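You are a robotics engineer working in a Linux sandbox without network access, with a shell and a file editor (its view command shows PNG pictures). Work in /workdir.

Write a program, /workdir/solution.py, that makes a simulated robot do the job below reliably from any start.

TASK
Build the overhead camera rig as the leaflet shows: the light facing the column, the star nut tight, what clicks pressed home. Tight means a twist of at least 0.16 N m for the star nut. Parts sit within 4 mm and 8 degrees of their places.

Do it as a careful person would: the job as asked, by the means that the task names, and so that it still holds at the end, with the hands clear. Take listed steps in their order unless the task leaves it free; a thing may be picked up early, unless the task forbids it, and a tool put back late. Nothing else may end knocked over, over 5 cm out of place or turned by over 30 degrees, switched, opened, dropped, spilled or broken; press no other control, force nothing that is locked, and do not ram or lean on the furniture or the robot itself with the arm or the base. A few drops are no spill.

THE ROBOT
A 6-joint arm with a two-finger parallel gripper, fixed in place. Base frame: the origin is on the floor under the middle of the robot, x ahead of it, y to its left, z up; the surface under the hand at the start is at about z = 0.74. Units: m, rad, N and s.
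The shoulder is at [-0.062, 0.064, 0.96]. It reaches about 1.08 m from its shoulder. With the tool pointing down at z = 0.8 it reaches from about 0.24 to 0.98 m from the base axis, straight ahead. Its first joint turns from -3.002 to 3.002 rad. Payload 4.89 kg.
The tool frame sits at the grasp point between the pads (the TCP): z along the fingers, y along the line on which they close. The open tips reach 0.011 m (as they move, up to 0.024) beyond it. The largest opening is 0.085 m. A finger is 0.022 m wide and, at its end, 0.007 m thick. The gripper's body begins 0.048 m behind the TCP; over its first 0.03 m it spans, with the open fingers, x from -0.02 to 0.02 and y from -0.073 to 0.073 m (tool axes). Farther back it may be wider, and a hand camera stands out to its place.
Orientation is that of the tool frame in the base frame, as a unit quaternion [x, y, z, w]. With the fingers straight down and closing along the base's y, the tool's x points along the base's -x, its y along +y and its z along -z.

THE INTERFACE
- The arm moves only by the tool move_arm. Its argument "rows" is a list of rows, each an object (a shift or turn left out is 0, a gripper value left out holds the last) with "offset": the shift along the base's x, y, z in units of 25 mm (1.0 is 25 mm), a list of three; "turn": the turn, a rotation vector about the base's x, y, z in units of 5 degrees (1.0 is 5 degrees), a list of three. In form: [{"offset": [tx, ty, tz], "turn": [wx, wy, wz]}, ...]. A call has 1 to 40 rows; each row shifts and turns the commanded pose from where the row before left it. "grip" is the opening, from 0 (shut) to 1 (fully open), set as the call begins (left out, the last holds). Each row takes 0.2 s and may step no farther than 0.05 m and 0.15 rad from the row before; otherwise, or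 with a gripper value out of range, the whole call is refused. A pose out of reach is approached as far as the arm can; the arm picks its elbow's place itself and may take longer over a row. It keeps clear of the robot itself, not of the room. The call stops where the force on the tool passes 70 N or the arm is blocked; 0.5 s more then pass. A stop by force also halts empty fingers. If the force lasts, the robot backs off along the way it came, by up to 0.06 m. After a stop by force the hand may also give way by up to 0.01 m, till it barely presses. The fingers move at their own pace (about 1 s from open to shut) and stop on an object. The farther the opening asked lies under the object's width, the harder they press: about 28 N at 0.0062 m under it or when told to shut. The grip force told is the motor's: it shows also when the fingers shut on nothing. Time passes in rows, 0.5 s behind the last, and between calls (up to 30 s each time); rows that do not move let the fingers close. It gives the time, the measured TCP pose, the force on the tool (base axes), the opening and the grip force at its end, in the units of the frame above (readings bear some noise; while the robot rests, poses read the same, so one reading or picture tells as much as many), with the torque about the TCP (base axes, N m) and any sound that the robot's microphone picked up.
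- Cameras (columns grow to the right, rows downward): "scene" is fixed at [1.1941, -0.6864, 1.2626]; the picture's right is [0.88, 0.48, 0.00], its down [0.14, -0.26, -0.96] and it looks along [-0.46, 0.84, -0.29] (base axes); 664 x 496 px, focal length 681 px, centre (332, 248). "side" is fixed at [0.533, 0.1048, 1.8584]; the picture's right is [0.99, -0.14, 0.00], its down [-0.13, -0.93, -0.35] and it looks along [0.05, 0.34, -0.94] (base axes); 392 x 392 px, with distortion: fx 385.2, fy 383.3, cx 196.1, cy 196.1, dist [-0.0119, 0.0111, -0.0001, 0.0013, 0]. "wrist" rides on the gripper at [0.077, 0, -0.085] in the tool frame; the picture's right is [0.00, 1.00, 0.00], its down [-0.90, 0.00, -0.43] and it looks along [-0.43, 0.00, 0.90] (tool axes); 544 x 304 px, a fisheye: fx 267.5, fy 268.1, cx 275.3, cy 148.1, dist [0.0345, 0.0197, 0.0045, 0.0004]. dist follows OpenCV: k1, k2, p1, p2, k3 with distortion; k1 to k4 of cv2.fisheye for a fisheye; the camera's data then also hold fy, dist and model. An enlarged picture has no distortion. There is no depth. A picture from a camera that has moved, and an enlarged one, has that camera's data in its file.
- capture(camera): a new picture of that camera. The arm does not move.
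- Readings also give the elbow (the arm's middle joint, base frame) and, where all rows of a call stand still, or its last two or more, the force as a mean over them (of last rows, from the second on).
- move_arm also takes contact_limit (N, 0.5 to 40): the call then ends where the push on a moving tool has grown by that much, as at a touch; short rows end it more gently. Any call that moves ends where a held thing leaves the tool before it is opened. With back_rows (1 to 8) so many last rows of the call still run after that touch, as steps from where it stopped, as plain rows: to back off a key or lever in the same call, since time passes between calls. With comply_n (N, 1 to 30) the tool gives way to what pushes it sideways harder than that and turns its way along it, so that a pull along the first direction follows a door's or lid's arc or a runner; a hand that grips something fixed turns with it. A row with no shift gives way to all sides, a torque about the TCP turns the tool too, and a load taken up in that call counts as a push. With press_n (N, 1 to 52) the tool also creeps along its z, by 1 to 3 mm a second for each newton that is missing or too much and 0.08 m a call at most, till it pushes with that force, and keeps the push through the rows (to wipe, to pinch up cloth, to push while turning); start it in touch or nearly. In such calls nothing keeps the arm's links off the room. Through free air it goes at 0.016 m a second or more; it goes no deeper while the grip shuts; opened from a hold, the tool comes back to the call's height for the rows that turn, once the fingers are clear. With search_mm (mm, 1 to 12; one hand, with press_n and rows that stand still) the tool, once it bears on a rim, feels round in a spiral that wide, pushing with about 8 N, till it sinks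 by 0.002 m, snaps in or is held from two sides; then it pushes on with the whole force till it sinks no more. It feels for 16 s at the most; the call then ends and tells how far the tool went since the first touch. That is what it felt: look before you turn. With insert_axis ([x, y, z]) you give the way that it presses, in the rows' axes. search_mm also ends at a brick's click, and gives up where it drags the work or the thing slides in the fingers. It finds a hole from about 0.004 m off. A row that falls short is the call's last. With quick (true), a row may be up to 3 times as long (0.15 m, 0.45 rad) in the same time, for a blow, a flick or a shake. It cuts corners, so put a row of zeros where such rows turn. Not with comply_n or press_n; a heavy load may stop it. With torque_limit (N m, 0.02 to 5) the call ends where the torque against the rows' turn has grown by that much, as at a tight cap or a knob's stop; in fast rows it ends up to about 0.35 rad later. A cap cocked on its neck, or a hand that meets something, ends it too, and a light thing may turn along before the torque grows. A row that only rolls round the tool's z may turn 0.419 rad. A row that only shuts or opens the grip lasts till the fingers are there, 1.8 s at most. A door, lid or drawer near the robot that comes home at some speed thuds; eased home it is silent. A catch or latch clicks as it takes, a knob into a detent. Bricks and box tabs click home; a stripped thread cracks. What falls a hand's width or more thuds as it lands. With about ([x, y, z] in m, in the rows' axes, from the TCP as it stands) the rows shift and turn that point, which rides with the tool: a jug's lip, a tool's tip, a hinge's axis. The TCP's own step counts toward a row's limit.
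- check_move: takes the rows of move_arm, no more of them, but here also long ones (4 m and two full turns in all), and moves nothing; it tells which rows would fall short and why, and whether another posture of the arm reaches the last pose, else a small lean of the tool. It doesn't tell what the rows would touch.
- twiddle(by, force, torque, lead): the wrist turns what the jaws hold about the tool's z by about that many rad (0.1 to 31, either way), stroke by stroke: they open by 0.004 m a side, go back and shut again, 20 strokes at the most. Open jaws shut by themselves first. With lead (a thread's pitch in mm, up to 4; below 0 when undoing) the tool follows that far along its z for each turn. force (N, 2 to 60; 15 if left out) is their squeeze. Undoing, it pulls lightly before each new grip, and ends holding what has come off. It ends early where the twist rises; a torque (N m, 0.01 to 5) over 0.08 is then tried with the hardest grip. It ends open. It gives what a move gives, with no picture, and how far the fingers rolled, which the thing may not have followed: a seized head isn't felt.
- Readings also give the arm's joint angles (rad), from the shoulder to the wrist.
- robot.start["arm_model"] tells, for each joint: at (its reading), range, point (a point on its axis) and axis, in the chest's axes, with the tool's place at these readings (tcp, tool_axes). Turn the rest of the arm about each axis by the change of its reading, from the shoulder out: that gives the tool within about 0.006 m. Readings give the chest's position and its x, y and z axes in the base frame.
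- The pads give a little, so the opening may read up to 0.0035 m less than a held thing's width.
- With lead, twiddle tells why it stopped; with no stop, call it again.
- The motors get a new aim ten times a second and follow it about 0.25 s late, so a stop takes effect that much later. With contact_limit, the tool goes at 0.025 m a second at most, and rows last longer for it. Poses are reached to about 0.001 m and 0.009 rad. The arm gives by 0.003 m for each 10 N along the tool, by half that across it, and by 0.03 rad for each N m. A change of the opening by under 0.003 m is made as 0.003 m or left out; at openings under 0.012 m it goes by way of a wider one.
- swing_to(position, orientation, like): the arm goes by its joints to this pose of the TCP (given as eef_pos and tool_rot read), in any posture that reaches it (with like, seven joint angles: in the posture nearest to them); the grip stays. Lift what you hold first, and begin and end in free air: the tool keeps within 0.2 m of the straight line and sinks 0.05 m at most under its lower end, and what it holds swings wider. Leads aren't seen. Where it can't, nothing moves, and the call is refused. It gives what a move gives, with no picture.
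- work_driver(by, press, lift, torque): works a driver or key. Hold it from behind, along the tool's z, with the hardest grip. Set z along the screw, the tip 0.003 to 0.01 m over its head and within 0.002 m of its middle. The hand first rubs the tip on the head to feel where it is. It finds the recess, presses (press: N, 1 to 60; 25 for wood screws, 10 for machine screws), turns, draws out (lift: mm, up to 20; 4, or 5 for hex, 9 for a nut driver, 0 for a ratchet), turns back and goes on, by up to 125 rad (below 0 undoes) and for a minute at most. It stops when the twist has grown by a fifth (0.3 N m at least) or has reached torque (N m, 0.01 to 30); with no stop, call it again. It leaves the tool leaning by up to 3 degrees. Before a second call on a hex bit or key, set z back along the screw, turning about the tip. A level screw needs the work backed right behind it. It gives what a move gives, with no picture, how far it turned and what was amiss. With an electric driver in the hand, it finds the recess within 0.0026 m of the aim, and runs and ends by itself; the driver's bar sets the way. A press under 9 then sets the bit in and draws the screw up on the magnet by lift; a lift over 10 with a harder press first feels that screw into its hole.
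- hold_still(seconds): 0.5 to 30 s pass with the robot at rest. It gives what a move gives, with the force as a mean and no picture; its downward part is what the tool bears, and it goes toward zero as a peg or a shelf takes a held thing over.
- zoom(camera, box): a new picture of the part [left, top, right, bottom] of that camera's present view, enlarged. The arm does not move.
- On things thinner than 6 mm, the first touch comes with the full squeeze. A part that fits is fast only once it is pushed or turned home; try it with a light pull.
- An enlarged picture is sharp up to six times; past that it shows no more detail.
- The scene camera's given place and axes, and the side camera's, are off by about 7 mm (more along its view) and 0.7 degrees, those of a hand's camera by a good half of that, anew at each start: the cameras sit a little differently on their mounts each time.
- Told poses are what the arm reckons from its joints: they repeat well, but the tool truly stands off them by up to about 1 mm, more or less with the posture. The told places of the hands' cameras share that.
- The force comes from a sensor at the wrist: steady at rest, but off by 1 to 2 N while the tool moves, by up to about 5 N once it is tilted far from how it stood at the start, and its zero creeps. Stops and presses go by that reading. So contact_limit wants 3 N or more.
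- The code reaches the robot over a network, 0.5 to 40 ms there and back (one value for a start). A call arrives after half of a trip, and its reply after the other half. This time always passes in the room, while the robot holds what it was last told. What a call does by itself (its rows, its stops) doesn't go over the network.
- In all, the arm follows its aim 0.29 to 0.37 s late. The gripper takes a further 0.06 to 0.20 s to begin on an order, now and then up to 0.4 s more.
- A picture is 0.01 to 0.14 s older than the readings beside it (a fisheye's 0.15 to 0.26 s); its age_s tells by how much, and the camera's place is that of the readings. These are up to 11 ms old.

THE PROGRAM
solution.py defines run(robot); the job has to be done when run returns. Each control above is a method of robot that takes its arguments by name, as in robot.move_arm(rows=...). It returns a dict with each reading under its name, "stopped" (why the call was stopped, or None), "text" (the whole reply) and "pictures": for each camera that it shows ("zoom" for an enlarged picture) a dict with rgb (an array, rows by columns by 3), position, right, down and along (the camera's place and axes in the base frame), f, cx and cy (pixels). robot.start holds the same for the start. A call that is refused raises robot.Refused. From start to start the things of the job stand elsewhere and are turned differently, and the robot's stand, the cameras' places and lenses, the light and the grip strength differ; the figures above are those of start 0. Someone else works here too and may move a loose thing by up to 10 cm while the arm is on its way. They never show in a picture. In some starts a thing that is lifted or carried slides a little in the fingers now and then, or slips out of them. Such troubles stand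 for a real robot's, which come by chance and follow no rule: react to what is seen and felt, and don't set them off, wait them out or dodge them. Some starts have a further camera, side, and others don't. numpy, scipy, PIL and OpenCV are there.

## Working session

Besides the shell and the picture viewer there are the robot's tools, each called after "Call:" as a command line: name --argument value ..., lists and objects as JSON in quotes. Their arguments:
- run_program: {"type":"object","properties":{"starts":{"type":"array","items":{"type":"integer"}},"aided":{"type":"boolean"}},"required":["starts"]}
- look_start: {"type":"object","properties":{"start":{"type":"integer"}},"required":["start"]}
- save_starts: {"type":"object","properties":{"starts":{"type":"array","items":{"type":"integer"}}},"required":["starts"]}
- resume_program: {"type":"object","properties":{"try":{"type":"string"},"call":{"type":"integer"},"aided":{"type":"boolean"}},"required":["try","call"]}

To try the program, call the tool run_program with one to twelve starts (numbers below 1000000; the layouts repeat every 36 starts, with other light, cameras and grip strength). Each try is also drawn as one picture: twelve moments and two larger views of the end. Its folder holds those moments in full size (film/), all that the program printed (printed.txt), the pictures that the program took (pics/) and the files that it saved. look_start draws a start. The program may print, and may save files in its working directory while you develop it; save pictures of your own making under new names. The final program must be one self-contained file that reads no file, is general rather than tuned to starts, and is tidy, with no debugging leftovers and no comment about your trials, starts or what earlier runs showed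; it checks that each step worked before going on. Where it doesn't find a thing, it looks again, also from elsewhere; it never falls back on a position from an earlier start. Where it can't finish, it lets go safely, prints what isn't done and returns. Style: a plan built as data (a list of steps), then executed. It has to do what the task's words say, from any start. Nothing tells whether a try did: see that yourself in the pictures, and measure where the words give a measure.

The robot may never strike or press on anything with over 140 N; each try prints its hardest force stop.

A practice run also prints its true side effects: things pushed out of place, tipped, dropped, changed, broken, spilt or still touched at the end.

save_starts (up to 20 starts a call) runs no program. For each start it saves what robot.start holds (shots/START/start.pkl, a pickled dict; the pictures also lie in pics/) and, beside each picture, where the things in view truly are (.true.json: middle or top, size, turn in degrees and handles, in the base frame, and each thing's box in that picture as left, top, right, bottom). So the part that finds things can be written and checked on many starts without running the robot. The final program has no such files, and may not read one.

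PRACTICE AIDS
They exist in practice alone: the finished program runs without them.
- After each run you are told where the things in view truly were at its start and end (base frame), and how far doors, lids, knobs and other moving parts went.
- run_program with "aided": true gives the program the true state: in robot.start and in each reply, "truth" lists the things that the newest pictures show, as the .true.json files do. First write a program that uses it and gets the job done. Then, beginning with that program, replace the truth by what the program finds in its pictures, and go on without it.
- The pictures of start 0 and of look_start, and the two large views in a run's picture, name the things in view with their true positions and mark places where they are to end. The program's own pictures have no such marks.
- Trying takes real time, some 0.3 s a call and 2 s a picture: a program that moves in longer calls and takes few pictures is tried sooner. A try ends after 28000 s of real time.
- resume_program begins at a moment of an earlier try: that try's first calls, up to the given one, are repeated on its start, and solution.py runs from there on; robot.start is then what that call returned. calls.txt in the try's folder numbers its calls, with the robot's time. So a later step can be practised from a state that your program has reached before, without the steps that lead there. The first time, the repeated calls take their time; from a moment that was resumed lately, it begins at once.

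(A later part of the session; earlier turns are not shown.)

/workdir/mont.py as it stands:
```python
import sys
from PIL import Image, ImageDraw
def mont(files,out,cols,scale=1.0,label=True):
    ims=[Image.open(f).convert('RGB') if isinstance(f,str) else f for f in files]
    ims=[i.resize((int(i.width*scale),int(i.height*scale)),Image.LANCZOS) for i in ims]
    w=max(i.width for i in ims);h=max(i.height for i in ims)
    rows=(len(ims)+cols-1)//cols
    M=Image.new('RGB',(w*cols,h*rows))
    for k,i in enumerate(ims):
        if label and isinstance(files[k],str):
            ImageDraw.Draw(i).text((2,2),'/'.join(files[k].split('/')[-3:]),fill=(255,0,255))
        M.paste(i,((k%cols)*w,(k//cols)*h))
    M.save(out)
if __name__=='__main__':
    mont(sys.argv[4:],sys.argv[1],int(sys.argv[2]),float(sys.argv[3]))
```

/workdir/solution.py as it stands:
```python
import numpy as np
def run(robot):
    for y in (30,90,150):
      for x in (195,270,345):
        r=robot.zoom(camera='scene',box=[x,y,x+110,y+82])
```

View /tmp/m.png

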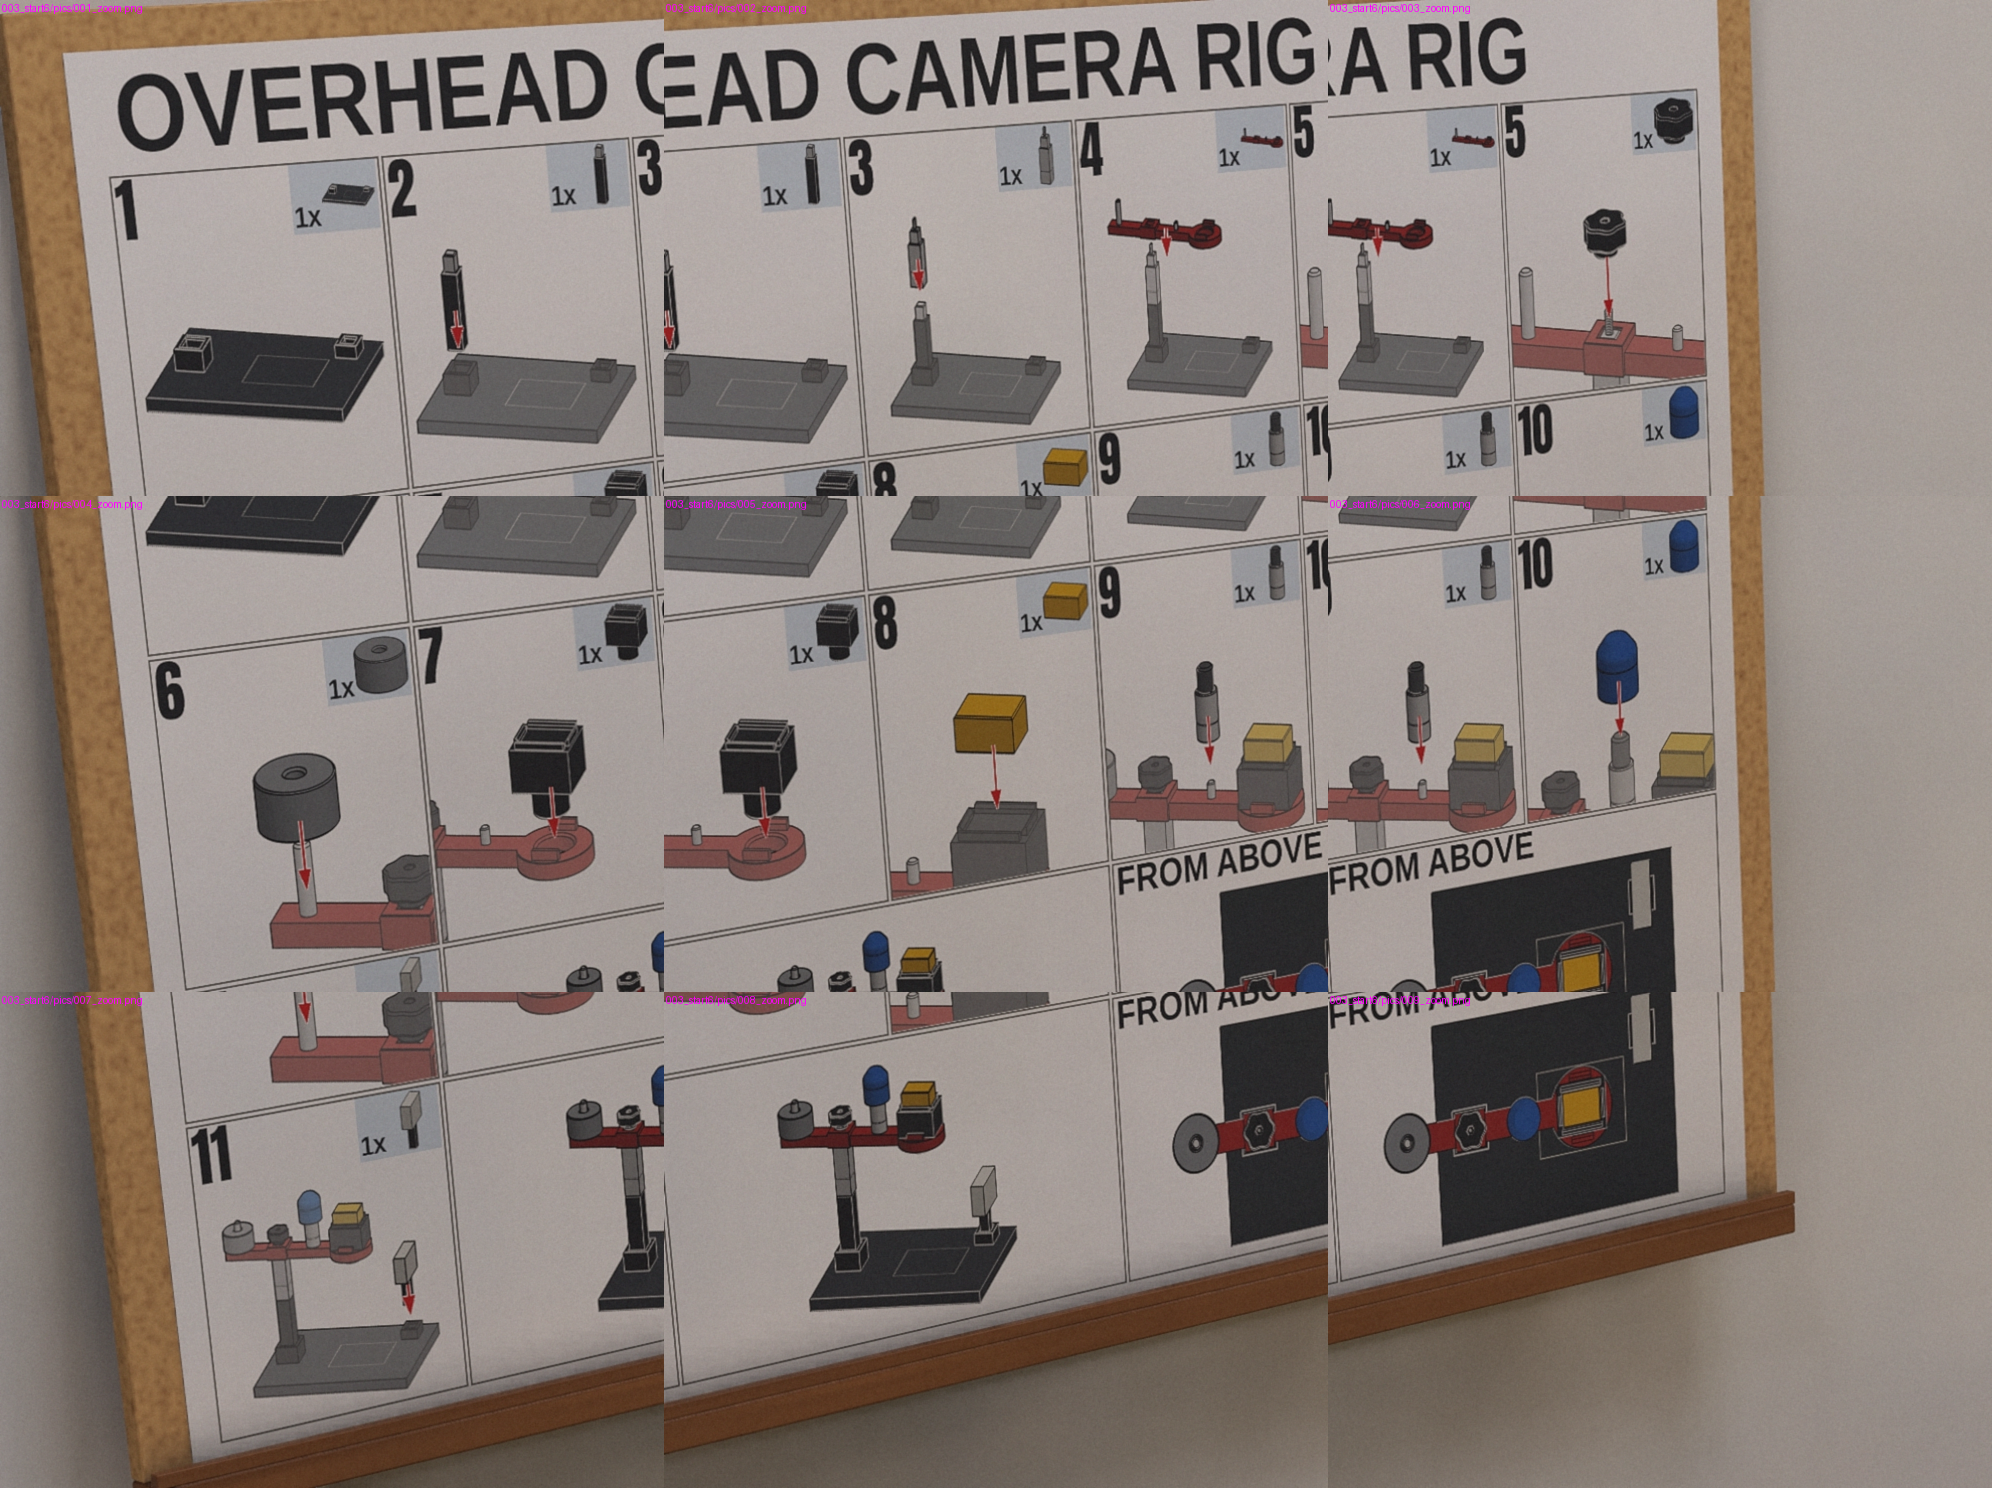

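```bash
cd /workdir; cat > t2.py <<'E'
import pickle,numpy as np
np.set_printoptions(precision=3,suppress=True,linewidth=200)
for s in range(20):
    d=pickle.load(open(f'shots/{s}/start.pkl','rb'))
    m=d['arm_model']
    print(s,d['eef_pos'],d['tool_rot'],d['joint angles'],d['chest position'],m['point'][0],list(d['pictures']))
    w=d['pictures']['wrist']
    from scipy.spatial.transform import Rotation as R
    Rt=R.from_quat(d['tool_rot']).as_matrix()
    print('    wrist',Rt.T@(np.array(w['position'])-d['eef_pos']),Rt.T@np.array(w['along']),Rt.T@np.array(w['right']),w['f'],w['cx'],w['cy'],w['rgb'].shape,w.get('model'),w.get('dist'))
    w=d['pictures']['scene']
    print('    scene',w['position'],w['along'],w['f'],w['rgb'].shape,w.get('model'))
print(m)
E
python3 t2.py; python3 -c "import torch" ; pip list 2>/dev/null | head -40; which gcc cc g++
```

```text
0 [0.2119, 0.5764, 1.0229] [-0.001, 1.0, 0.001, 0.001] [1.087, 0.246, 0.0, 1.602, 1.85, 1.571, 1.086] [-0.0002, -0.0001, 0.96] [0.06, 0.0, 0.0] ['scene', 'wrist', 'side']
    wrist [ 0.076  0.    -0.084] [-0.429 -0.001  0.903] [-0.     1.     0.001] 267.5 275.3 148.1 (304, 544, 3) fisheye [0.035 0.02  0.004 0.   ]
    scene [ 1.194 -0.686  1.263] [-0.457  0.84  -0.294] 681.4 (496, 664, 3) None
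1 [0.522, 0.2049, 1.0366] [0.0, 1.0, 0.0, 0.0] [0.148, 0.023, 0.0, 1.822, 1.845, 1.571, 0.148] [0.0001, -0.0001, 0.96] [0.06, 0.0, 0.0] ['scene', 'wrist', 'side']
    wrist [ 0.077 -0.001 -0.084] [-0.431  0.     0.903] [0. 1. 0.] 267.5 275.3 148.1 (304, 544, 3) fisheye [0.035 0.02  0.004 0.   ]
    scene [ 0.708 -0.819  1.311] [-0.049  0.951 -0.306] 681.4 (496, 664, 3) None
2 [0.4223, 0.3541, 0.9846] [-0.001, 1.0, 0.001, 0.0] [0.506, 0.07, 0.0, 1.915, 1.984, 1.571, 0.504] [0.0001, -0.0, 0.9599] [0.06, 0.0, 0.0] ['scene', 'wrist', 'side']
    wrist [ 0.077 -0.    -0.084] [-0.428 -0.     0.904] [0.001 1.    0.001] 267.5 275.3 148.1 (304, 544, 3) fisheye [0.035 0.02  0.004 0.   ]
    scene [-0.477  0.61   1.35 ] [ 0.874 -0.131 -0.468] 585.2 (496, 664, 3) None
3 [0.5734, 0.1701, 1.0618] [0.0, 1.0, 0.001, 0.0] [0.07, 0.094, 0.0, 1.679, 1.775, 1.569, 0.07] [-0.0001, -0.0, 0.9598] [0.06, 0.0, 0.0] ['scene', 'wrist', 'side']
    wrist [ 0.077  0.001 -0.084] [-0.43  -0.     0.903] [0. 1. 0.] 267.5 275.3 148.1 (304, 544, 3) fisheye [0.035 0.02  0.004 0.   ]
    scene [-0.809  0.645  1.19 ] [ 0.965 -0.154 -0.213] 681.4 (496, 664, 3) None
4 [0.3117, 0.5198, 1.0092] [0.0, 1.0, 0.0, -0.001] [0.887, 0.213, 0.0, 1.679, 1.892, 1.569, 0.887] [0.0001, 0.0002, 0.9599] [0.06, 0.0, 0.0] ['scene', 'wrist', 'side']
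    wrist [ 0.078  0.001 -0.084] [-0.431 -0.     0.902] [-0.001  1.    -0.   ] 267.5 275.3 148.1 (304, 544, 3) fisheye [0.035 0.02  0.004 0.   ]
    scene [-0.335  0.504  1.108] [ 0.967 -0.124 -0.223] 681.4 (496, 664, 3) None
5 [0.4893, -0.0432, 1.0102] [-0.001, 1.0, -0.001, 0.0] [-0.415, -0.143, 0.0, 2.047, 1.906, 1.573, -0.419] [0.0, -0.0001, 0.96] [0.06, 0.0, 0.0] ['scene', 'wrist', 'side']
    wrist [ 0.076  0.    -0.084] [-0.433 -0.001  0.902] [-0.001  1.     0.   ] 267.5 275.3 148.1 (304, 544, 3) fisheye [0.035 0.02  0.004 0.   ]
    scene [-0.287  0.644  1.324] [ 0.838 -0.293 -0.461] 579.5 (496, 664, 3) None
6 [0.5345, 0.1986, 0.9849] [0.0, 1.0, 0.0, -0.001] [0.133, 0.087, 0.0, 1.894, 1.979, 1.571, 0.133] [-0.0001, -0.0, 0.96] [0.06, 0.0, 0.0] ['scene', 'wrist', 'side']
    wrist [ 0.078  0.    -0.084] [-0.431  0.001  0.902] [ 0.001  1.    -0.   ] 267.5 275.3 148.1 (304, 544, 3) fisheye [0.035 0.02  0.004 0.   ]
    scene [-0.476  0.428  1.275] [ 0.928  0.123 -0.351] 681.4 (496, 664, 3) None
7 [0.5574, 0.0589, 1.0082] [0.0, 1.0, 0.0, 0.0] [-0.154, 0.035, 0.0, 1.887, 1.922, 1.571, -0.154] [0.0, 0.0002, 0.9599] [0.06, 0.0, 0.0] ['scene', 'wrist', 'side']
    wrist [ 0.078  0.    -0.085] [-0.431 -0.001  0.903] [-0.001  1.     0.001] 267.5 275.3 148.1 (304, 544, 3) fisheye [0.035 0.02  0.004 0.   ]
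    scene [-0.422  0.818  1.259] [ 0.87  -0.26  -0.418] 559.5 (496, 664, 3) None
8 [0.0112, 0.5476, 1.0216] [0.0, 1.0, 0.0, 0.0] [1.414, 0.14, 0.0, 1.735, 1.874, 1.571, 1.414] [0.0, 0.0002, 0.96] [0.06, 0.0, 0.0] ['scene', 'wrist', 'side']
    wrist [ 0.076 -0.001 -0.084] [-0.431 -0.001  0.902] [0.001 1.    0.001] 267.5 275.3 148.1 (304, 544, 3) fisheye [0.035 0.02  0.004 0.   ]
    scene [ 0.691 -0.485  1.119] [-0.182  0.957 -0.224] 639.3 (496, 664, 3) None
9 [0.2695, 0.404, 1.0486] [0.0, 1.0, 0.0, 0.001] [0.794, -0.108, 0.0, 1.916, 1.806, 1.573, 0.794] [0.0001, -0.0, 0.96] [0.06, 0.0, 0.0] ['scene', 'wrist', 'side']
    wrist [ 0.076  0.    -0.085] [-0.429  0.     0.903] [0.001 1.    0.   ] 267.5 275.3 148.1 (304, 544, 3) fisheye [0.035 0.02  0.004 0.   ]
    scene [ 0.95  -0.476  1.242] [-0.255  0.888 -0.383] 601.7 (496, 664, 3) None
10 [0.4377, 0.3078, 1.0672] [-0.001, 1.0, 0.0, 0.0] [0.405, -0.038, 0.0, 1.801, 1.763, 1.569, 0.403] [-0.0, -0.0001, 0.9602] [0.06, 0.0, 0.0] ['scene', 'wrist', 'side']
    wrist [ 0.076  0.001 -0.084] [-0.429  0.     0.903] [-0.002  1.    -0.001] 267.5 275.3 148.1 (304, 544, 3) fisheye [0.035 0.02  0.004 0.   ]
    scene [-0.343  0.705  1.185] [ 0.905 -0.296 -0.307] 644.4 (496, 664, 3) None
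11 [0.4437, 0.194, 1.0621] [0.0, 1.0, -0.001, 0.001] [0.152, -0.182, 0.0, 1.943, 1.763, 1.573, 0.152] [-0.0001, -0.0, 0.96] [0.06, 0.0, 0.0] ['scene', 'wrist', 'side']
    wrist [ 0.077  0.    -0.085] [-0.43   0.001  0.903] [ 0.     1.    -0.001] 267.5 275.3 148.1 (304, 544, 3) fisheye [0.035 0.02  0.004 0.   ]
    scene [-0.36   0.71   1.134] [ 0.925 -0.258 -0.278] 636.3 (496, 664, 3) None
12 [0.5047, -0.0966, 0.9932] [0.0, 1.0, -0.001, 0.0] [-0.513, -0.066, 0.0, 2.026, 1.96, 1.571, -0.513] [-0.0001, 0.0, 0.9598] [0.06, 0.0, 0.0] ['scene', 'wrist', 'side']
    wrist [ 0.077  0.001 -0.085] [-0.431  0.001  0.902] [ 0.     1.    -0.001] 267.5 275.3 148.1 (304, 544, 3) fisheye [0.035 0.02  0.004 0.   ]
    scene [-0.933 -0.774  1.165] [ 0.962  0.178 -0.206] 681.4 (496, 664, 3) None
13 [0.0804, 0.4264, 1.0562] [0.0, 1.0, 0.0, 0.001] [1.204, -0.187, 0.0, 1.962, 1.775, 1.571, 1.204] [0.0002, -0.0001, 0.9602] [0.06, 0.0, 0.0] ['scene', 'wrist', 'side']
    wrist [ 0.077 -0.001 -0.085] [-0.428  0.     0.904] [-0.001  1.    -0.001] 267.5 275.3 148.1 (304, 544, 3) fisheye [0.035 0.02  0.004 0.   ]
    scene [ 1.229 -1.146  1.627] [-0.355  0.838 -0.415] 681.4 (496, 664, 3) None
14 [0.1452, 0.519, 1.02] [0.0, 1.0, 0.0, 0.0] [1.15, 0.086, 0.0, 1.801, 1.887, 1.571, 1.152] [-0.0, -0.0, 0.96] [0.06, 0.0, 0.0] ['scene', 'wrist', 'side']
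    wrist [ 0.076 -0.001 -0.084] [-0.43  -0.     0.903] [-0.001  1.    -0.001] 267.5 275.3 148.1 (304, 544, 3) fisheye [0.035 0.02  0.004 0.   ]
    scene [ 0.77  -0.428  1.222] [-0.166  0.921 -0.351] 629.3 (496, 664, 3) None
15 [0.3604, 0.5297, 1.0466] [0.0, 1.0, 0.0, 0.0] [0.833, 0.264, 0.0, 1.517, 1.78, 1.571, 0.833] [-0.0001, -0.0001, 0.96] [0.06, 0.0, 0.0] ['scene', 'wrist', 'side']
    wrist [ 0.077  0.001 -0.085] [-0.43   0.001  0.903] [-0.001  1.    -0.001] 267.5 275.3 148.1 (304, 544, 3) fisheye [0.035 0.02  0.004 0.   ]
    scene [ 0.977 -0.485  1.204] [-0.342  0.881 -0.327] 647.8 (496, 664, 3) None
16 [0.028, 0.4307, 1.0149] [0.0, 1.0, 0.001, 0.0] [1.33, -0.145, 0.0, 2.037, 1.894, 1.571, 1.33] [-0.0001, -0.0001, 0.96] [0.06, 0.0, 0.0] ['scene', 'wrist', 'side']
    wrist [ 0.077  0.001 -0.084] [-0.43  -0.001  0.903] [-0.001  1.     0.   ] 267.5 275.3 148.1 (304, 544, 3) fisheye [0.035 0.02  0.004 0.   ]
    scene [ 0.626 -0.552  1.164] [-0.114  0.962 -0.25 ] 586.5 (496, 664, 3) None
17 [0.0003, -0.585, 1.0879] [0.0, 1.0, 0.0, 0.0] [-1.902, 0.197, 0.0, 1.494, 1.693, 1.571, -1.902] [-0.0, -0.0, 0.96] [0.06, 0.0, 0.0] ['scene', 'wrist', 'side']
    wrist [ 0.076 -0.001 -0.084] [-0.429  0.     0.903] [0.001 1.    0.001] 267.5 275.3 148.1 (304, 544, 3) fisheye [0.035 0.02  0.004 0.   ]
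    scene [0.767 0.346 1.207] [-0.398 -0.836 -0.377] 564.6 (496, 664, 3) None
18 [0.1636, 0.5776, 1.0231] [0.0, 1.0, 0.0, 0.0] [1.162, 0.225, 0.0, 1.628, 1.852, 1.571, 1.164] [0.0001, 0.0001, 0.9601] [0.06, 0.0, 0.0] ['scene', 'wrist', 'side']
    wrist [ 0.077  0.001 -0.084] [-0.431 -0.001  0.902] [-0.     1.     0.001] 267.5 275.3 148.1 (304, 544, 3) fisheye [0.035 0.02  0.004 0.   ]
    scene [ 0.956 -0.429  1.109] [-0.329  0.909 -0.257] 627.3 (496, 664, 3) None
19 [0.2898, 0.3423, 1.0314] [-0.001, 1.0, 0.0, 0.0] [0.649, -0.209, 0.0, 2.044, 1.834, 1.571, 0.648] [0.0, 0.0001, 0.9601] [0.06, 0.0, 0.0] ['scene', 'wrist', 'side']
    wrist [ 0.076  0.    -0.084] [-0.431 -0.001  0.902] [-0.002  1.    -0.   ] 267.5 275.3 148.1 (304, 544, 3) fisheye [0.035 0.02  0.004 0.   ]
    scene [-0.408  0.753  1.333] [ 0.807 -0.346 -0.479] 538.7 (496, 664, 3) None
{'at': [0.64856, -0.20979, 0.0, 2.04465, 1.83504, 1.57132, 0.64769], 'range': [[-2.96706, 2.96706], [-1.65806, 1.95477], [0.0, 0.0], [0.03491, 2.86234], [-1.15192, 4.76475], [-2.96706, 2.96706], [-3.05433, 3.05433]], 'point': [[0.06, 0.0, 0.0], [-0.0234, 0.11, 0.0], [-0.0234, 0.11, 0.0], [-0.0148, -0.0479, 0.4157], [0.2868, 0.1807, 0.3134], [0.2101, 0.2819, 0.3134], [0.2898, 0.3423, 0.2134]], 'axis': [[0.0, 0.0, 1.0], [-0.6041, 0.7969, 0.0], [0.0, 0.0, 0.0], [-0.6041, 0.7969, 0.0], [0.6041, -0.7969, 0.0], [-0.7969, -0.6041, -0.0003], [0.0005, -0.0002, -1.0]], 'slides': [False, False, False, False, False, False, False], 'tcp': [0.2899, 0.3423, 0.0714], 'tool_axes': [[-1.0, -0.0009, -0.0005], [-0.0009, 1.0, -0.0002], [0.0005, -0.0002, -1.0]]}Traceback (most recent call last):
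  File "<string>", line 1, in <module>
    import torch
ModuleNotFoundError: No module named 'torch'
which: no gcc in (/usr/local/sbin:/usr/local/bin:/usr/sbin:/usr/bin:/sbin:/bin)
which: no cc in (/usr/local/sbin:/usr/local/bin:/usr/sbin:/usr/bin:/sbin:/bin)
which: no g++ in (/usr/local/sbin:/usr/local/bin:/usr/sbin:/usr/bin:/sbin:/bin)
```

```bash
mkdir -p /workdir/dev; cd /workdir; cat > dev/xbase.py <<'E'
import numpy as np, time, pickle
from scipy.spatial.transform import Rotation as Rot
np.set_printoptions(precision=4,suppress=True,linewidth=200)
CAM_T=np.array([0.077,0,-0.085]); 
def unit(v): v=np.asarray(v,float); return v/np.linalg.norm(v)
CAM_R=np.array([[0,1,0],unit([-0.9026,0,-0.4305]),unit([-0.4305,0,0.9026])]).T
class X:
    def __init__(s,robot):
        s.r=robot; s.last=robot.start; s.log=[]
        s.p=np.array(s.last['eef_pos']); s.R=Rot.from_quat(s.last['tool_rot']).as_matrix()
    def upd(s,r):
        s.last=r; s.p=np.array(r['eef_pos']); s.R=Rot.from_quat(r['tool_rot']).as_matrix()
    def go(s,p,R=None,step=0.03,astep=0.12,tail=1,**kw):
        if R is None: R=s.R
        d=np.array(p)-s.p; w=Rot.from_matrix(R@s.R.T).as_rotvec()
        n=int(max(1,np.ceil(np.linalg.norm(d)/step),np.ceil(np.linalg.norm(w)/astep)))
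        rows=[{'offset':list(d/n/0.025),'turn':list(np.degrees(w)/n/5)} for _ in range(n)]+[{}]*tail
        t=time.time()
        while rows:
            r=s.r.move_arm(rows=rows[:40],**kw); rows=rows[40:]
        s.upd(r)
        print('go',np.array(p),'err',s.p-p,np.degrees(Rot.from_matrix(R@s.R.T).as_rotvec()),r['stopped'],'dt %.1f'%(time.time()-t),r['time_s'],r['joint angles'],list(r['pictures']))
        return r
    def zoom(s,cam,box,tag=''):
        t=time.time()
        r=s.r.zoom(camera=cam,box=[int(b) for b in box]); pic=r['pictures']['zoom']
        s.log.append(dict(tag=tag,cam=cam,pic=pic,p=s.p.copy(),R=s.R.copy(),q=s.last['joint angles'],width=s.last['width'],box=box,truth=r.get('truth')))
        print('zoom',tag,pic['f'],pic['cx'],pic['cy'],pic['rgb'].shape,'dt %.1f'%(time.time()-t))
        return r
    def save(s): pickle.dump(s.log,open('log.pkl','wb'))
def look(target,dirv,dist,xhint):
    """tool pose whose camera looks along dirv at target"""
    a=unit(dirv); dn=unit(np.array(xhint)-a*(a@xhint)); rt=np.cross(dn,a)
    Rc=np.array([rt,dn,a]).T; Rt=Rc@CAM_R.T
    return np.array(target)-a*dist-Rt@CAM_T,Rt
E
cat dev/xbase.py > solution.py; cat >> solution.py <<'E'
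def run(robot):
    x=X(robot)
    r=x.go(x.p+[0.02,0,0]); print(r['text']); print(r.keys())
    r=x.go([0.40,0.55,1.0])
    t=time.time(); r=robot.capture(camera='wrist'); print(r['text'],r.keys(),time.time()-t)
    for b in ([0,0,544,304],[136,76,408,228],[0,0,180,100],[230,125,320,175],[180,200,360,304]):
        r=x.zoom('wrist',b); print(r['text'],{k:v for k,v in r['pictures']['zoom'].items() if k!='rgb'})
    r=robot.move_arm(rows=[{}],grip=0.3); print(r['text'])
    x.zoom('wrist',[160,170,390,304])
    r=robot.move_arm(rows=[{}],grip=0.0); print(r['text'])
    x.zoom('wrist',[160,170,390,304])
    r=robot.check_move(rows=[{'offset':[20,20,0]}]); print(r)
    r=robot.hold_still(seconds=0.5); print(r)
    t=time.time(); r=robot.swing_to(position=[0.5,0.3,1.05],orientation=[0,1,0,0]); print(r['text'],time.time()-t)
    x.save()
E
```

```text
(no output)
```

Call:
run_program --starts '[0]' --aided true

```text
start 0: the program ran to its end; ended at 9 s after 15 calls; force stops 0; side effects: none; picture: runs/004_start0/film.png
truly, at the start (base frame, m): slate stand middle [0.654, 0.507, 0.762], turned -53.0 degrees; red boom middle [0.347, 0.618, 0.775], turned -45.0 degrees; counterweight middle [0.413, 0.858, 0.759], turned -167.0 degrees; small camera middle [0.902, 0.201, 0.779], turned -141.0 degrees; black column middle [0.425, 0.766, 0.806], turned -45.0 degrees; silver column middle [0.496, 0.695, 0.798], turned -45.0 degrees; star nut middle [0.395, 0.73, 0.758], turned 91.0 degrees; battery pack middle [0.75, 0.294, 0.759], turned 9.0 degrees; microphone middle [0.696, 0.269, 0.754], turned 138.0 degrees; foam windscreen middle [0.863, 0.117, 0.768], turned -106.0 degrees; video light middle [0.752, 0.136, 0.75], turned -108.0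 degrees; column board middle [0.404, 0.674, 0.748], turned -45.0 degrees; gas cartridge middle [-0.042, 0.759, 0.774], turned -45.0 degrees; cartridge rest middle [-0.04, 0.762, 0.748], turned -45.0 degrees
truly, at the end (base frame, m): slate stand middle [0.654, 0.507, 0.762], turned -53.0 degrees; red boom middle [0.347, 0.618, 0.775], turned -45.0 degrees; counterweight middle [0.413, 0.858, 0.759], turned -167.0 degrees; small camera middle [0.902, 0.201, 0.779], turned -141.0 degrees; black column middle [0.425, 0.766, 0.806], turned -45.0 degrees; silver column middle [0.496, 0.695, 0.798], turned -45.0 degrees; star nut middle [0.395, 0.73, 0.758], turned 91.0 degrees; battery pack middle [0.75, 0.294, 0.759], turned 9.0 degrees; microphone middle [0.696, 0.269, 0.754], turned 138.0 degrees; foam windscreen middle [0.863, 0.117, 0.768], turned -106.0 degrees; video light middle [0.752, 0.136, 0.75], turned -108.0 degrees; leaflet middle [0.735, 0.573, 1.05], turned -45.0 degrees
ce': 22.9, 'joint angles': [0.81, 0.379, 0.0, 1.484, 1.864, 1.571, 0.808], 'elbow': [0.1629, 0.1191, 1.355], 'chest position': [-0.0002, -0.0001, 0.96], 'chest axes': [[1.0, 0.0, 0.0], [0.0, 1.0, 0.0], [0.0, 0.0, 1.0]], 'truth': [{'name': 'slate stand', 'centre': [0.654, 0.507, 0.762], 'size': [0.26, 0.18, 0.044], 'yaw': -53.0, 'tilt': 0, 'foot_top_z': [0.74, 0.784]}, {'name': 'red boom', 'centre': [0.347, 0.618, 0.775], 'size': [0.239, 0.066, 0.054], 'yaw': -45.0, 'tilt': 0, 'foot_top_z': [0.748, 0.802]}, {'name': 'counterweight', 'centre': [0.413, 0.858, 0.759], 'size': [0.046, 0.046, 0.028], 'yaw': -167.0, 'tilt': 13, 'foot_top_z': [0.738, 0.779]}, {'name': 'small camera', 'centre': [0.902, 0.201, 0.779], 'size': [0.054, 0.044, 0.063], 'yaw': -141.0, 'tilt': 0, 'foot_top_z': [0.748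, 0.811]}, {'name': 'black column', 'centre': [0.425, 0.766, 0.806], 'size': [0.022, 0.022, 0.116], 'yaw': -45.0, 'tilt': 0, 'foot_top_z': [0.748, 0.864]}, {'name': 'silver column', 'centre': [0.496, 0.695, 0.798], 'size': [0.022, 0.022, 0.1], 'yaw': -45.0, 'tilt': 0, 'foot_top_z': [0.748, 0.848]}, {'name': 'star nut', 'centre': [0.395, 0.73, 0.758], 'size': [0.033, 0.033, 0.02], 'yaw': 91.0, 'tilt': 0, 'foot_top_z': [0.748, 0.768]}, {'name': 'battery pack', 'centre': [0.75, 0.294, 0.759], 'size': [0.042, 0.03, 0.022], 'yaw': 9.0, 'tilt': 0, 'foot_top_z': [0.748, 0.77]}, {'name': 'microphone', 'centre': [0.696, 0.269, 0.754], 'size': [0.022, 0.022, 0.06], 'yaw': 138.0, 'tilt': 104, 'foot_top_z': [0.736, 0.773]}, {'name': 'foam windscreen', 'centre': [0.863, 0.117, 0.768], 'size': [0.036, 0.036, 0.041], 'yaw': -106.0, 'tilt': 0, 'foot_top_z': [0.748, 0.789]}, {'name': 'video light', 'centre': [0.752, 0.136, 0.75], 'size': [0.02, 0.056, 0.085], 'yaw': -108.0, 'tilt': 90, 'foot_top_z': [0.74, 0.76]}, {'name': 'column board', 'centre': [0.404, 0.674, 0.748], 'size': [0.25, 0.24, 0.016], 'yaw': -45.0, 'tilt': 0, 'foot_top_z': [0.74, 0.756]}, {'name': 'leaflet', 'centre': [0.735, 0.573, 1.05], 'size': [0.42, 0.3, 0.001], 'yaw': -45.0, 'tilt': 84, 'foot_top_z': [0.901, 1.199]}], 'pictures': {}}
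time_s: 9.0
eef_pos: [0.5002, 0.3001, 1.0504]
tool_rot: [-0.001, 1.0, 0.001, 0.001]
wrist_force: [0.1, 0.1, -0.5]
ft_torque: [-0.04, 0.02, 0.0]
width: 0.0
gripper_force: 22.2
joint angles: [0.344, 0.08, 0.0, 1.726, 1.808, 1.569, 0.342]
elbow: [0.0891, 0.018, 1.384]
chest position: [-0.0002, -0.0001, 0.96]
chest axes: [[1.0, -0.0001, 0.0], [0.0001, 1.0, 0.0], [0.0, 0.0, 1.0]] 1.560558557510376
```

```bash
cd /workdir; d=$(ls -d runs/* | tail -1); cut -c1-900 $d/printed.txt; ls $d $d/pics; cat $d/calls.txt | cut -c1-200
```

```text
go [0.2319 0.5764 1.0229] err [-0.0001 -0.0003 -0.0002] [ 0.0001 -0.1146 -0.0001] None dt 1.0 1.1 [1.056, 0.258, 0.0, 1.588, 1.847, 1.571, 1.054] []
time_s: 1.1
eef_pos: [0.2318, 0.5761, 1.0227]
tool_rot: [-0.001, 1.0, 0.001, 0.0]
wrist_force: [-0.2, -0.3, -0.1]
ft_torque: [0.02, -0.03, 0.02]
width: 0.0851
gripper_force: 0.1
joint angles: [1.056, 0.258, 0.0, 1.588, 1.847, 1.571, 1.054]
elbow: [0.1072, 0.0982, 1.3711]
joints allow a turn about the tool's z of: [1.92, -4.014]
chest position: [-0.0002, -0.0001, 0.96]
chest axes: [[1.0, 0.0, 0.0], [0.0, 1.0, 0.0], [0.0, 0.0, 1.0]]
dict_keys(['stopped', 'text', 'time_s', 'eef_pos', 'tool_rot', 'wrist_force', 'ft_torque', 'width', 'gripper_force', 'joint angles', 'elbow', "joints allow a turn about the tool's z of", 'chest position', 'chest axes', 'truth', 'pictures'])
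go [0.4  0.55 1.  ] err [-0.0003  0.0004  0.0001] [0.1146 0.0001 0.    ] None dt 1.7 3.2 [0.81, 0.379, 0.0, 1.484, 1.864, 1.571, 0.808] []
taken dict_keys(['stopped', 'text', 'taken', 'truth', 'pictures']) 1.4309730529785156
zoom  164.2 277.9 266.8 (544, 544, 3) dt 1.5
0.61 times; it has an f, cx and cy of its own {'position': array([0.3238, 0.5506, 1.0845]), 'right': array([-0.0019,  1.    ,  0.    ]), 'down': array([0.9024, 0.0017, 0.4307]), 'along': array([ 0.4307,  0.0008, -0.9024]), 'f': 164.2, 'cx': 277.9, 'cy': 266.8, 'age_s': 0.185}
zoom  479.8 279.5 263.6 (544, 544, 3) dt 1.0
1.79 times; it has an f, cx and cy of its own {'position': array([0.3238, 0.5506, 1.0845]), 'right': array([-0.0019,  1.    ,  0.    ]), 'down': array([0.9024, 0.0017, 0.4308]), 'along': array([ 0.4308,  0.0008, -0.9024]), 'f': 479.8, 'cx': 279.5, 'cy': 263.6, 'age_s': 0.182}
zoom  419.5 700.7 499.4 (544, 544, 3) dt 0.9
1.57 times; it has an f, cx and cy of its own {'position': array([0.3238, 0.5506, 1.0845]), 'right': array([-0.0019,  1.    ,  0.    ]), 'down': array([0.9024, 0.0017, 0.4309]), 'along': array([ 0.4309,  0.0009, -0.9024]), 'f': 419.5, 'cx': 700.7, 'cy': 499.4, 'age_s': 0.178}
zoom  1597.1 273.6 260.0 (544, 544, 3) dt 0.9
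5.97 times; it has an f, cx and cy of its own {'position': array([0.3239, 0.5506, 1.0845]), 'right': array([-0.002,  1.   ,  0.   ]), 'down': array([0.9023, 0.0018, 0.431 ]), 'along': array([ 0.431 ,  0.0009, -0.9023]), 'f': 1597.1, 'cx': 273.6, 'cy': 260.0, 'age_s': 0.175}
zoom  700.6 289.0 -32.9 (544, 544, 3) dt 1.0
2.62 times; it has an f, cx and cy of its own {'position': array([0.3239, 0.5506, 1.0845]), 'right': array([-0.002,  1.   ,  0.   ]), 'down': array([0.9023, 0.0018, 0.431 ]), 'along': array([ 0.431 ,  0.0009, -0.9023]), 'f': 700.6, 'cx': 289.0, 'cy': -32.9, 'age_s': 0.205}
time_s: 5.1
eef_pos: [0.3999, 0.5505, 1.0001]
tool_rot: [-0.001, 1.0, 0.0, 0.001]
wrist_force: [0.1, -0.2, -0.1]
mean force: [0.15, -0.16, -0.18]
ft_torque: [0.03, 0.02, 0.0]
width: 0.0255
gripper_force: 0.0
joint angles: [0.81, 0.379, 0.0, 1.484, 1.864, 1.571, 0.808]
elbow: [0.1629, 0.1191, 1.355]
joints allow a turn about the tool's z of: [2.094, -3.84]
chest position: [-0.0002, -0.0001, 0.96]
chest axes: [[1.0, 0.0, 0.0], [0.0, 1.0, 0.0], [0.0, 0.0, 1.0]]
zoom  535.5 272.6 65.9 (544, 544, 3) dt 1.2
time_s: 6.4
eef_pos: [0.3999, 0.5505, 1.0001]
tool_rot: [-0.001, 1.0, 0.0, 0.001]
wrist_force: [0.2, -0.2, -0.2]
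mean force: [0.18, -0.12, -0.19]
ft_torque: [0.03, 0.01, 0.01]
width: 0.0
gripper_force: 22.2
joint angles: [0.81, 0.379, 0.0, 1.484, 1.864, 1.571, 0.808]
elbow: [0.1629, 0.1191, 1.355]
joints allow a turn about the tool's z of: [2.094, -3.84]
chest position: [-0.0002, -0.0001, 0.96]
chest axes: [[1.0, 0.0, 0.0], [0.0, 1.0, 0.0], [0.0, 0.0, 1.0]]
zoom  535.5 272.6 65.9 (544, 544, 3) dt 1.0
{'stopped': None, 'text': 'would fall short: row 1 (row 1: joint 3 at its end (1 is at the shoulder); short by 0.471 m and 0.0 rad; no clear posture reaches the last pose from here)', 'would fall short': 'row 1 (row 1: joint 3 at its end (1 is at the shoulder); short by 0.471 m and 0.0 rad; no clear posture reaches the last pose from here)', 'truth': [{'name': 'slate stand', 'centre': [0.654, 0.507, 0.762], 'size': [0.26, 0.18, 0.044], 'yaw': -53.0, 'tilt': 0, 'foot_top_z': [0.74, 0.784]}, {'name': 'red boom', 'centre': [0.347, 0.618, 0.775], 'size': [0.239, 0.066, 0.054], 'yaw': -45.0, 'tilt': 0, 'foot_top_z': [0.748, 0.802]}, {'name': 'counterweight', 'centre': [0.413, 0.858, 0.759], 'size': [0.046, 0.046, 0.028], 'yaw': -167.0, 'tilt': 13, 'foot_top_z': [0.738, 0.779]}, {'name': 'small camera', 'centre': [0.902, 0.201, 0.779], 'size': [0.054, 0.044, 0.063], 'yaw': -141.0, 'tilt': 0, '
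{'stopped': None, 'text': 'time_s: 7.5\neef_pos: [0.3999, 0.5505, 1.0001]\ntool_rot: [-0.001, 1.0, 0.0, 0.001]\nwrist_force: [0.1, -0.2, -0.1]\nmean force: [0.17, -0.13, -0.18]\nft_torque: [0.02, 0.02, 0.01]\nwidth: 0.0\ngripper_force: 22.9\njoint angles: [0.81, 0.379, 0.0, 1.484, 1.864, 1.571, 0.808]\nelbow: [0.1629, 0.1191, 1.355]\nchest position: [-0.0002, -0.0001, 0.96]\nchest axes: [[1.0, 0.0, 0.0], [0.0, 1.0, 0.0], [0.0, 0.0, 1.0]]', 'time_s': 7.5, 'eef_pos': [0.3999, 0.5505, 1.0001], 'tool_rot': [-0.001, 1.0, 0.0, 0.001], 'wrist_force': [0.1, -0.2, -0.1], 'mean force': [0.17, -0.13, -0.18], 'ft_torque': [0.02, 0.02, 0.01], 'width': 0.0, 'gripper_force': 22.9, 'joint angles': [0.81, 0.379, 0.0, 1.484, 1.864, 1.571, 0.808], 'elbow': [0.1629, 0.1191, 1.355], 'chest position': [-0.0002, -0.0001, 0.96], 'chest axes': [[1.0, 0.0, 0.0], [0.0, 1.0, 0.0], [0.0, 0.0, 1.0]], 'truth': [{'name
time_s: 9.0
eef_pos: [0.5002, 0.3001, 1.0504]
tool_rot: [-0.001, 1.0, 0.001, 0.001]
wrist_force: [0.1, 0.1, -0.5]
ft_torque: [-0.04, 0.02, 0.0]
width: 0.0
gripper_force: 22.2
joint angles: [0.344, 0.08, 0.0, 1.726, 1.808, 1.569, 0.342]
elbow: [0.0891, 0.018, 1.384]
chest position: [-0.0002, -0.0001, 0.96]
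chest axes: [[1.0, -0.0001, 0.0], [0.0001, 1.0, 0.0], [0.0, 0.0, 1.0]] 1.560558557510376
runs/004_start0:
calls.txt
film
film.png
log.pkl
pics
printed.txt
solution.py

runs/004_start0/pics:
000_scene.json
000_scene.png
000_side.json
000_side.png
000_wrist.json
000_wrist.png
003_wrist.json
003_wrist.png
004_zoom.json
004_zoom.png
005_zoom.json
005_zoom.png
006_zoom.json
006_zoom.png
007_zoom.json
007_zoom.png
008_zoom.json
008_zoom.png
011_zoom.json
011_zoom.png
013_zoom.json
013_zoom.png
1 1.1 s move_arm
2 3.2 s move_arm
3 3.2 s capture
4 3.2 s zoom
5 3.3 s zoom
6 3.3 s zoom
7 3.3 s zoom
8 3.4 s zoom
9 5.1 s move_arm
10 5.1 s zoom
11 6.4 s move_arm
12 6.4 s zoom
13 6.4 s check_move
14 7.5 s hold_still
15 9.0 s swing_to
```

```bash
cd /workdir; python3 mont.py /tmp/m.png 3 1 runs/004_start0/pics/{003_wrist,004_zoom,005_zoom,006_zoom,007_zoom,008_zoom,011_zoom,013_zoom}.png
```

```text
(no output)
```

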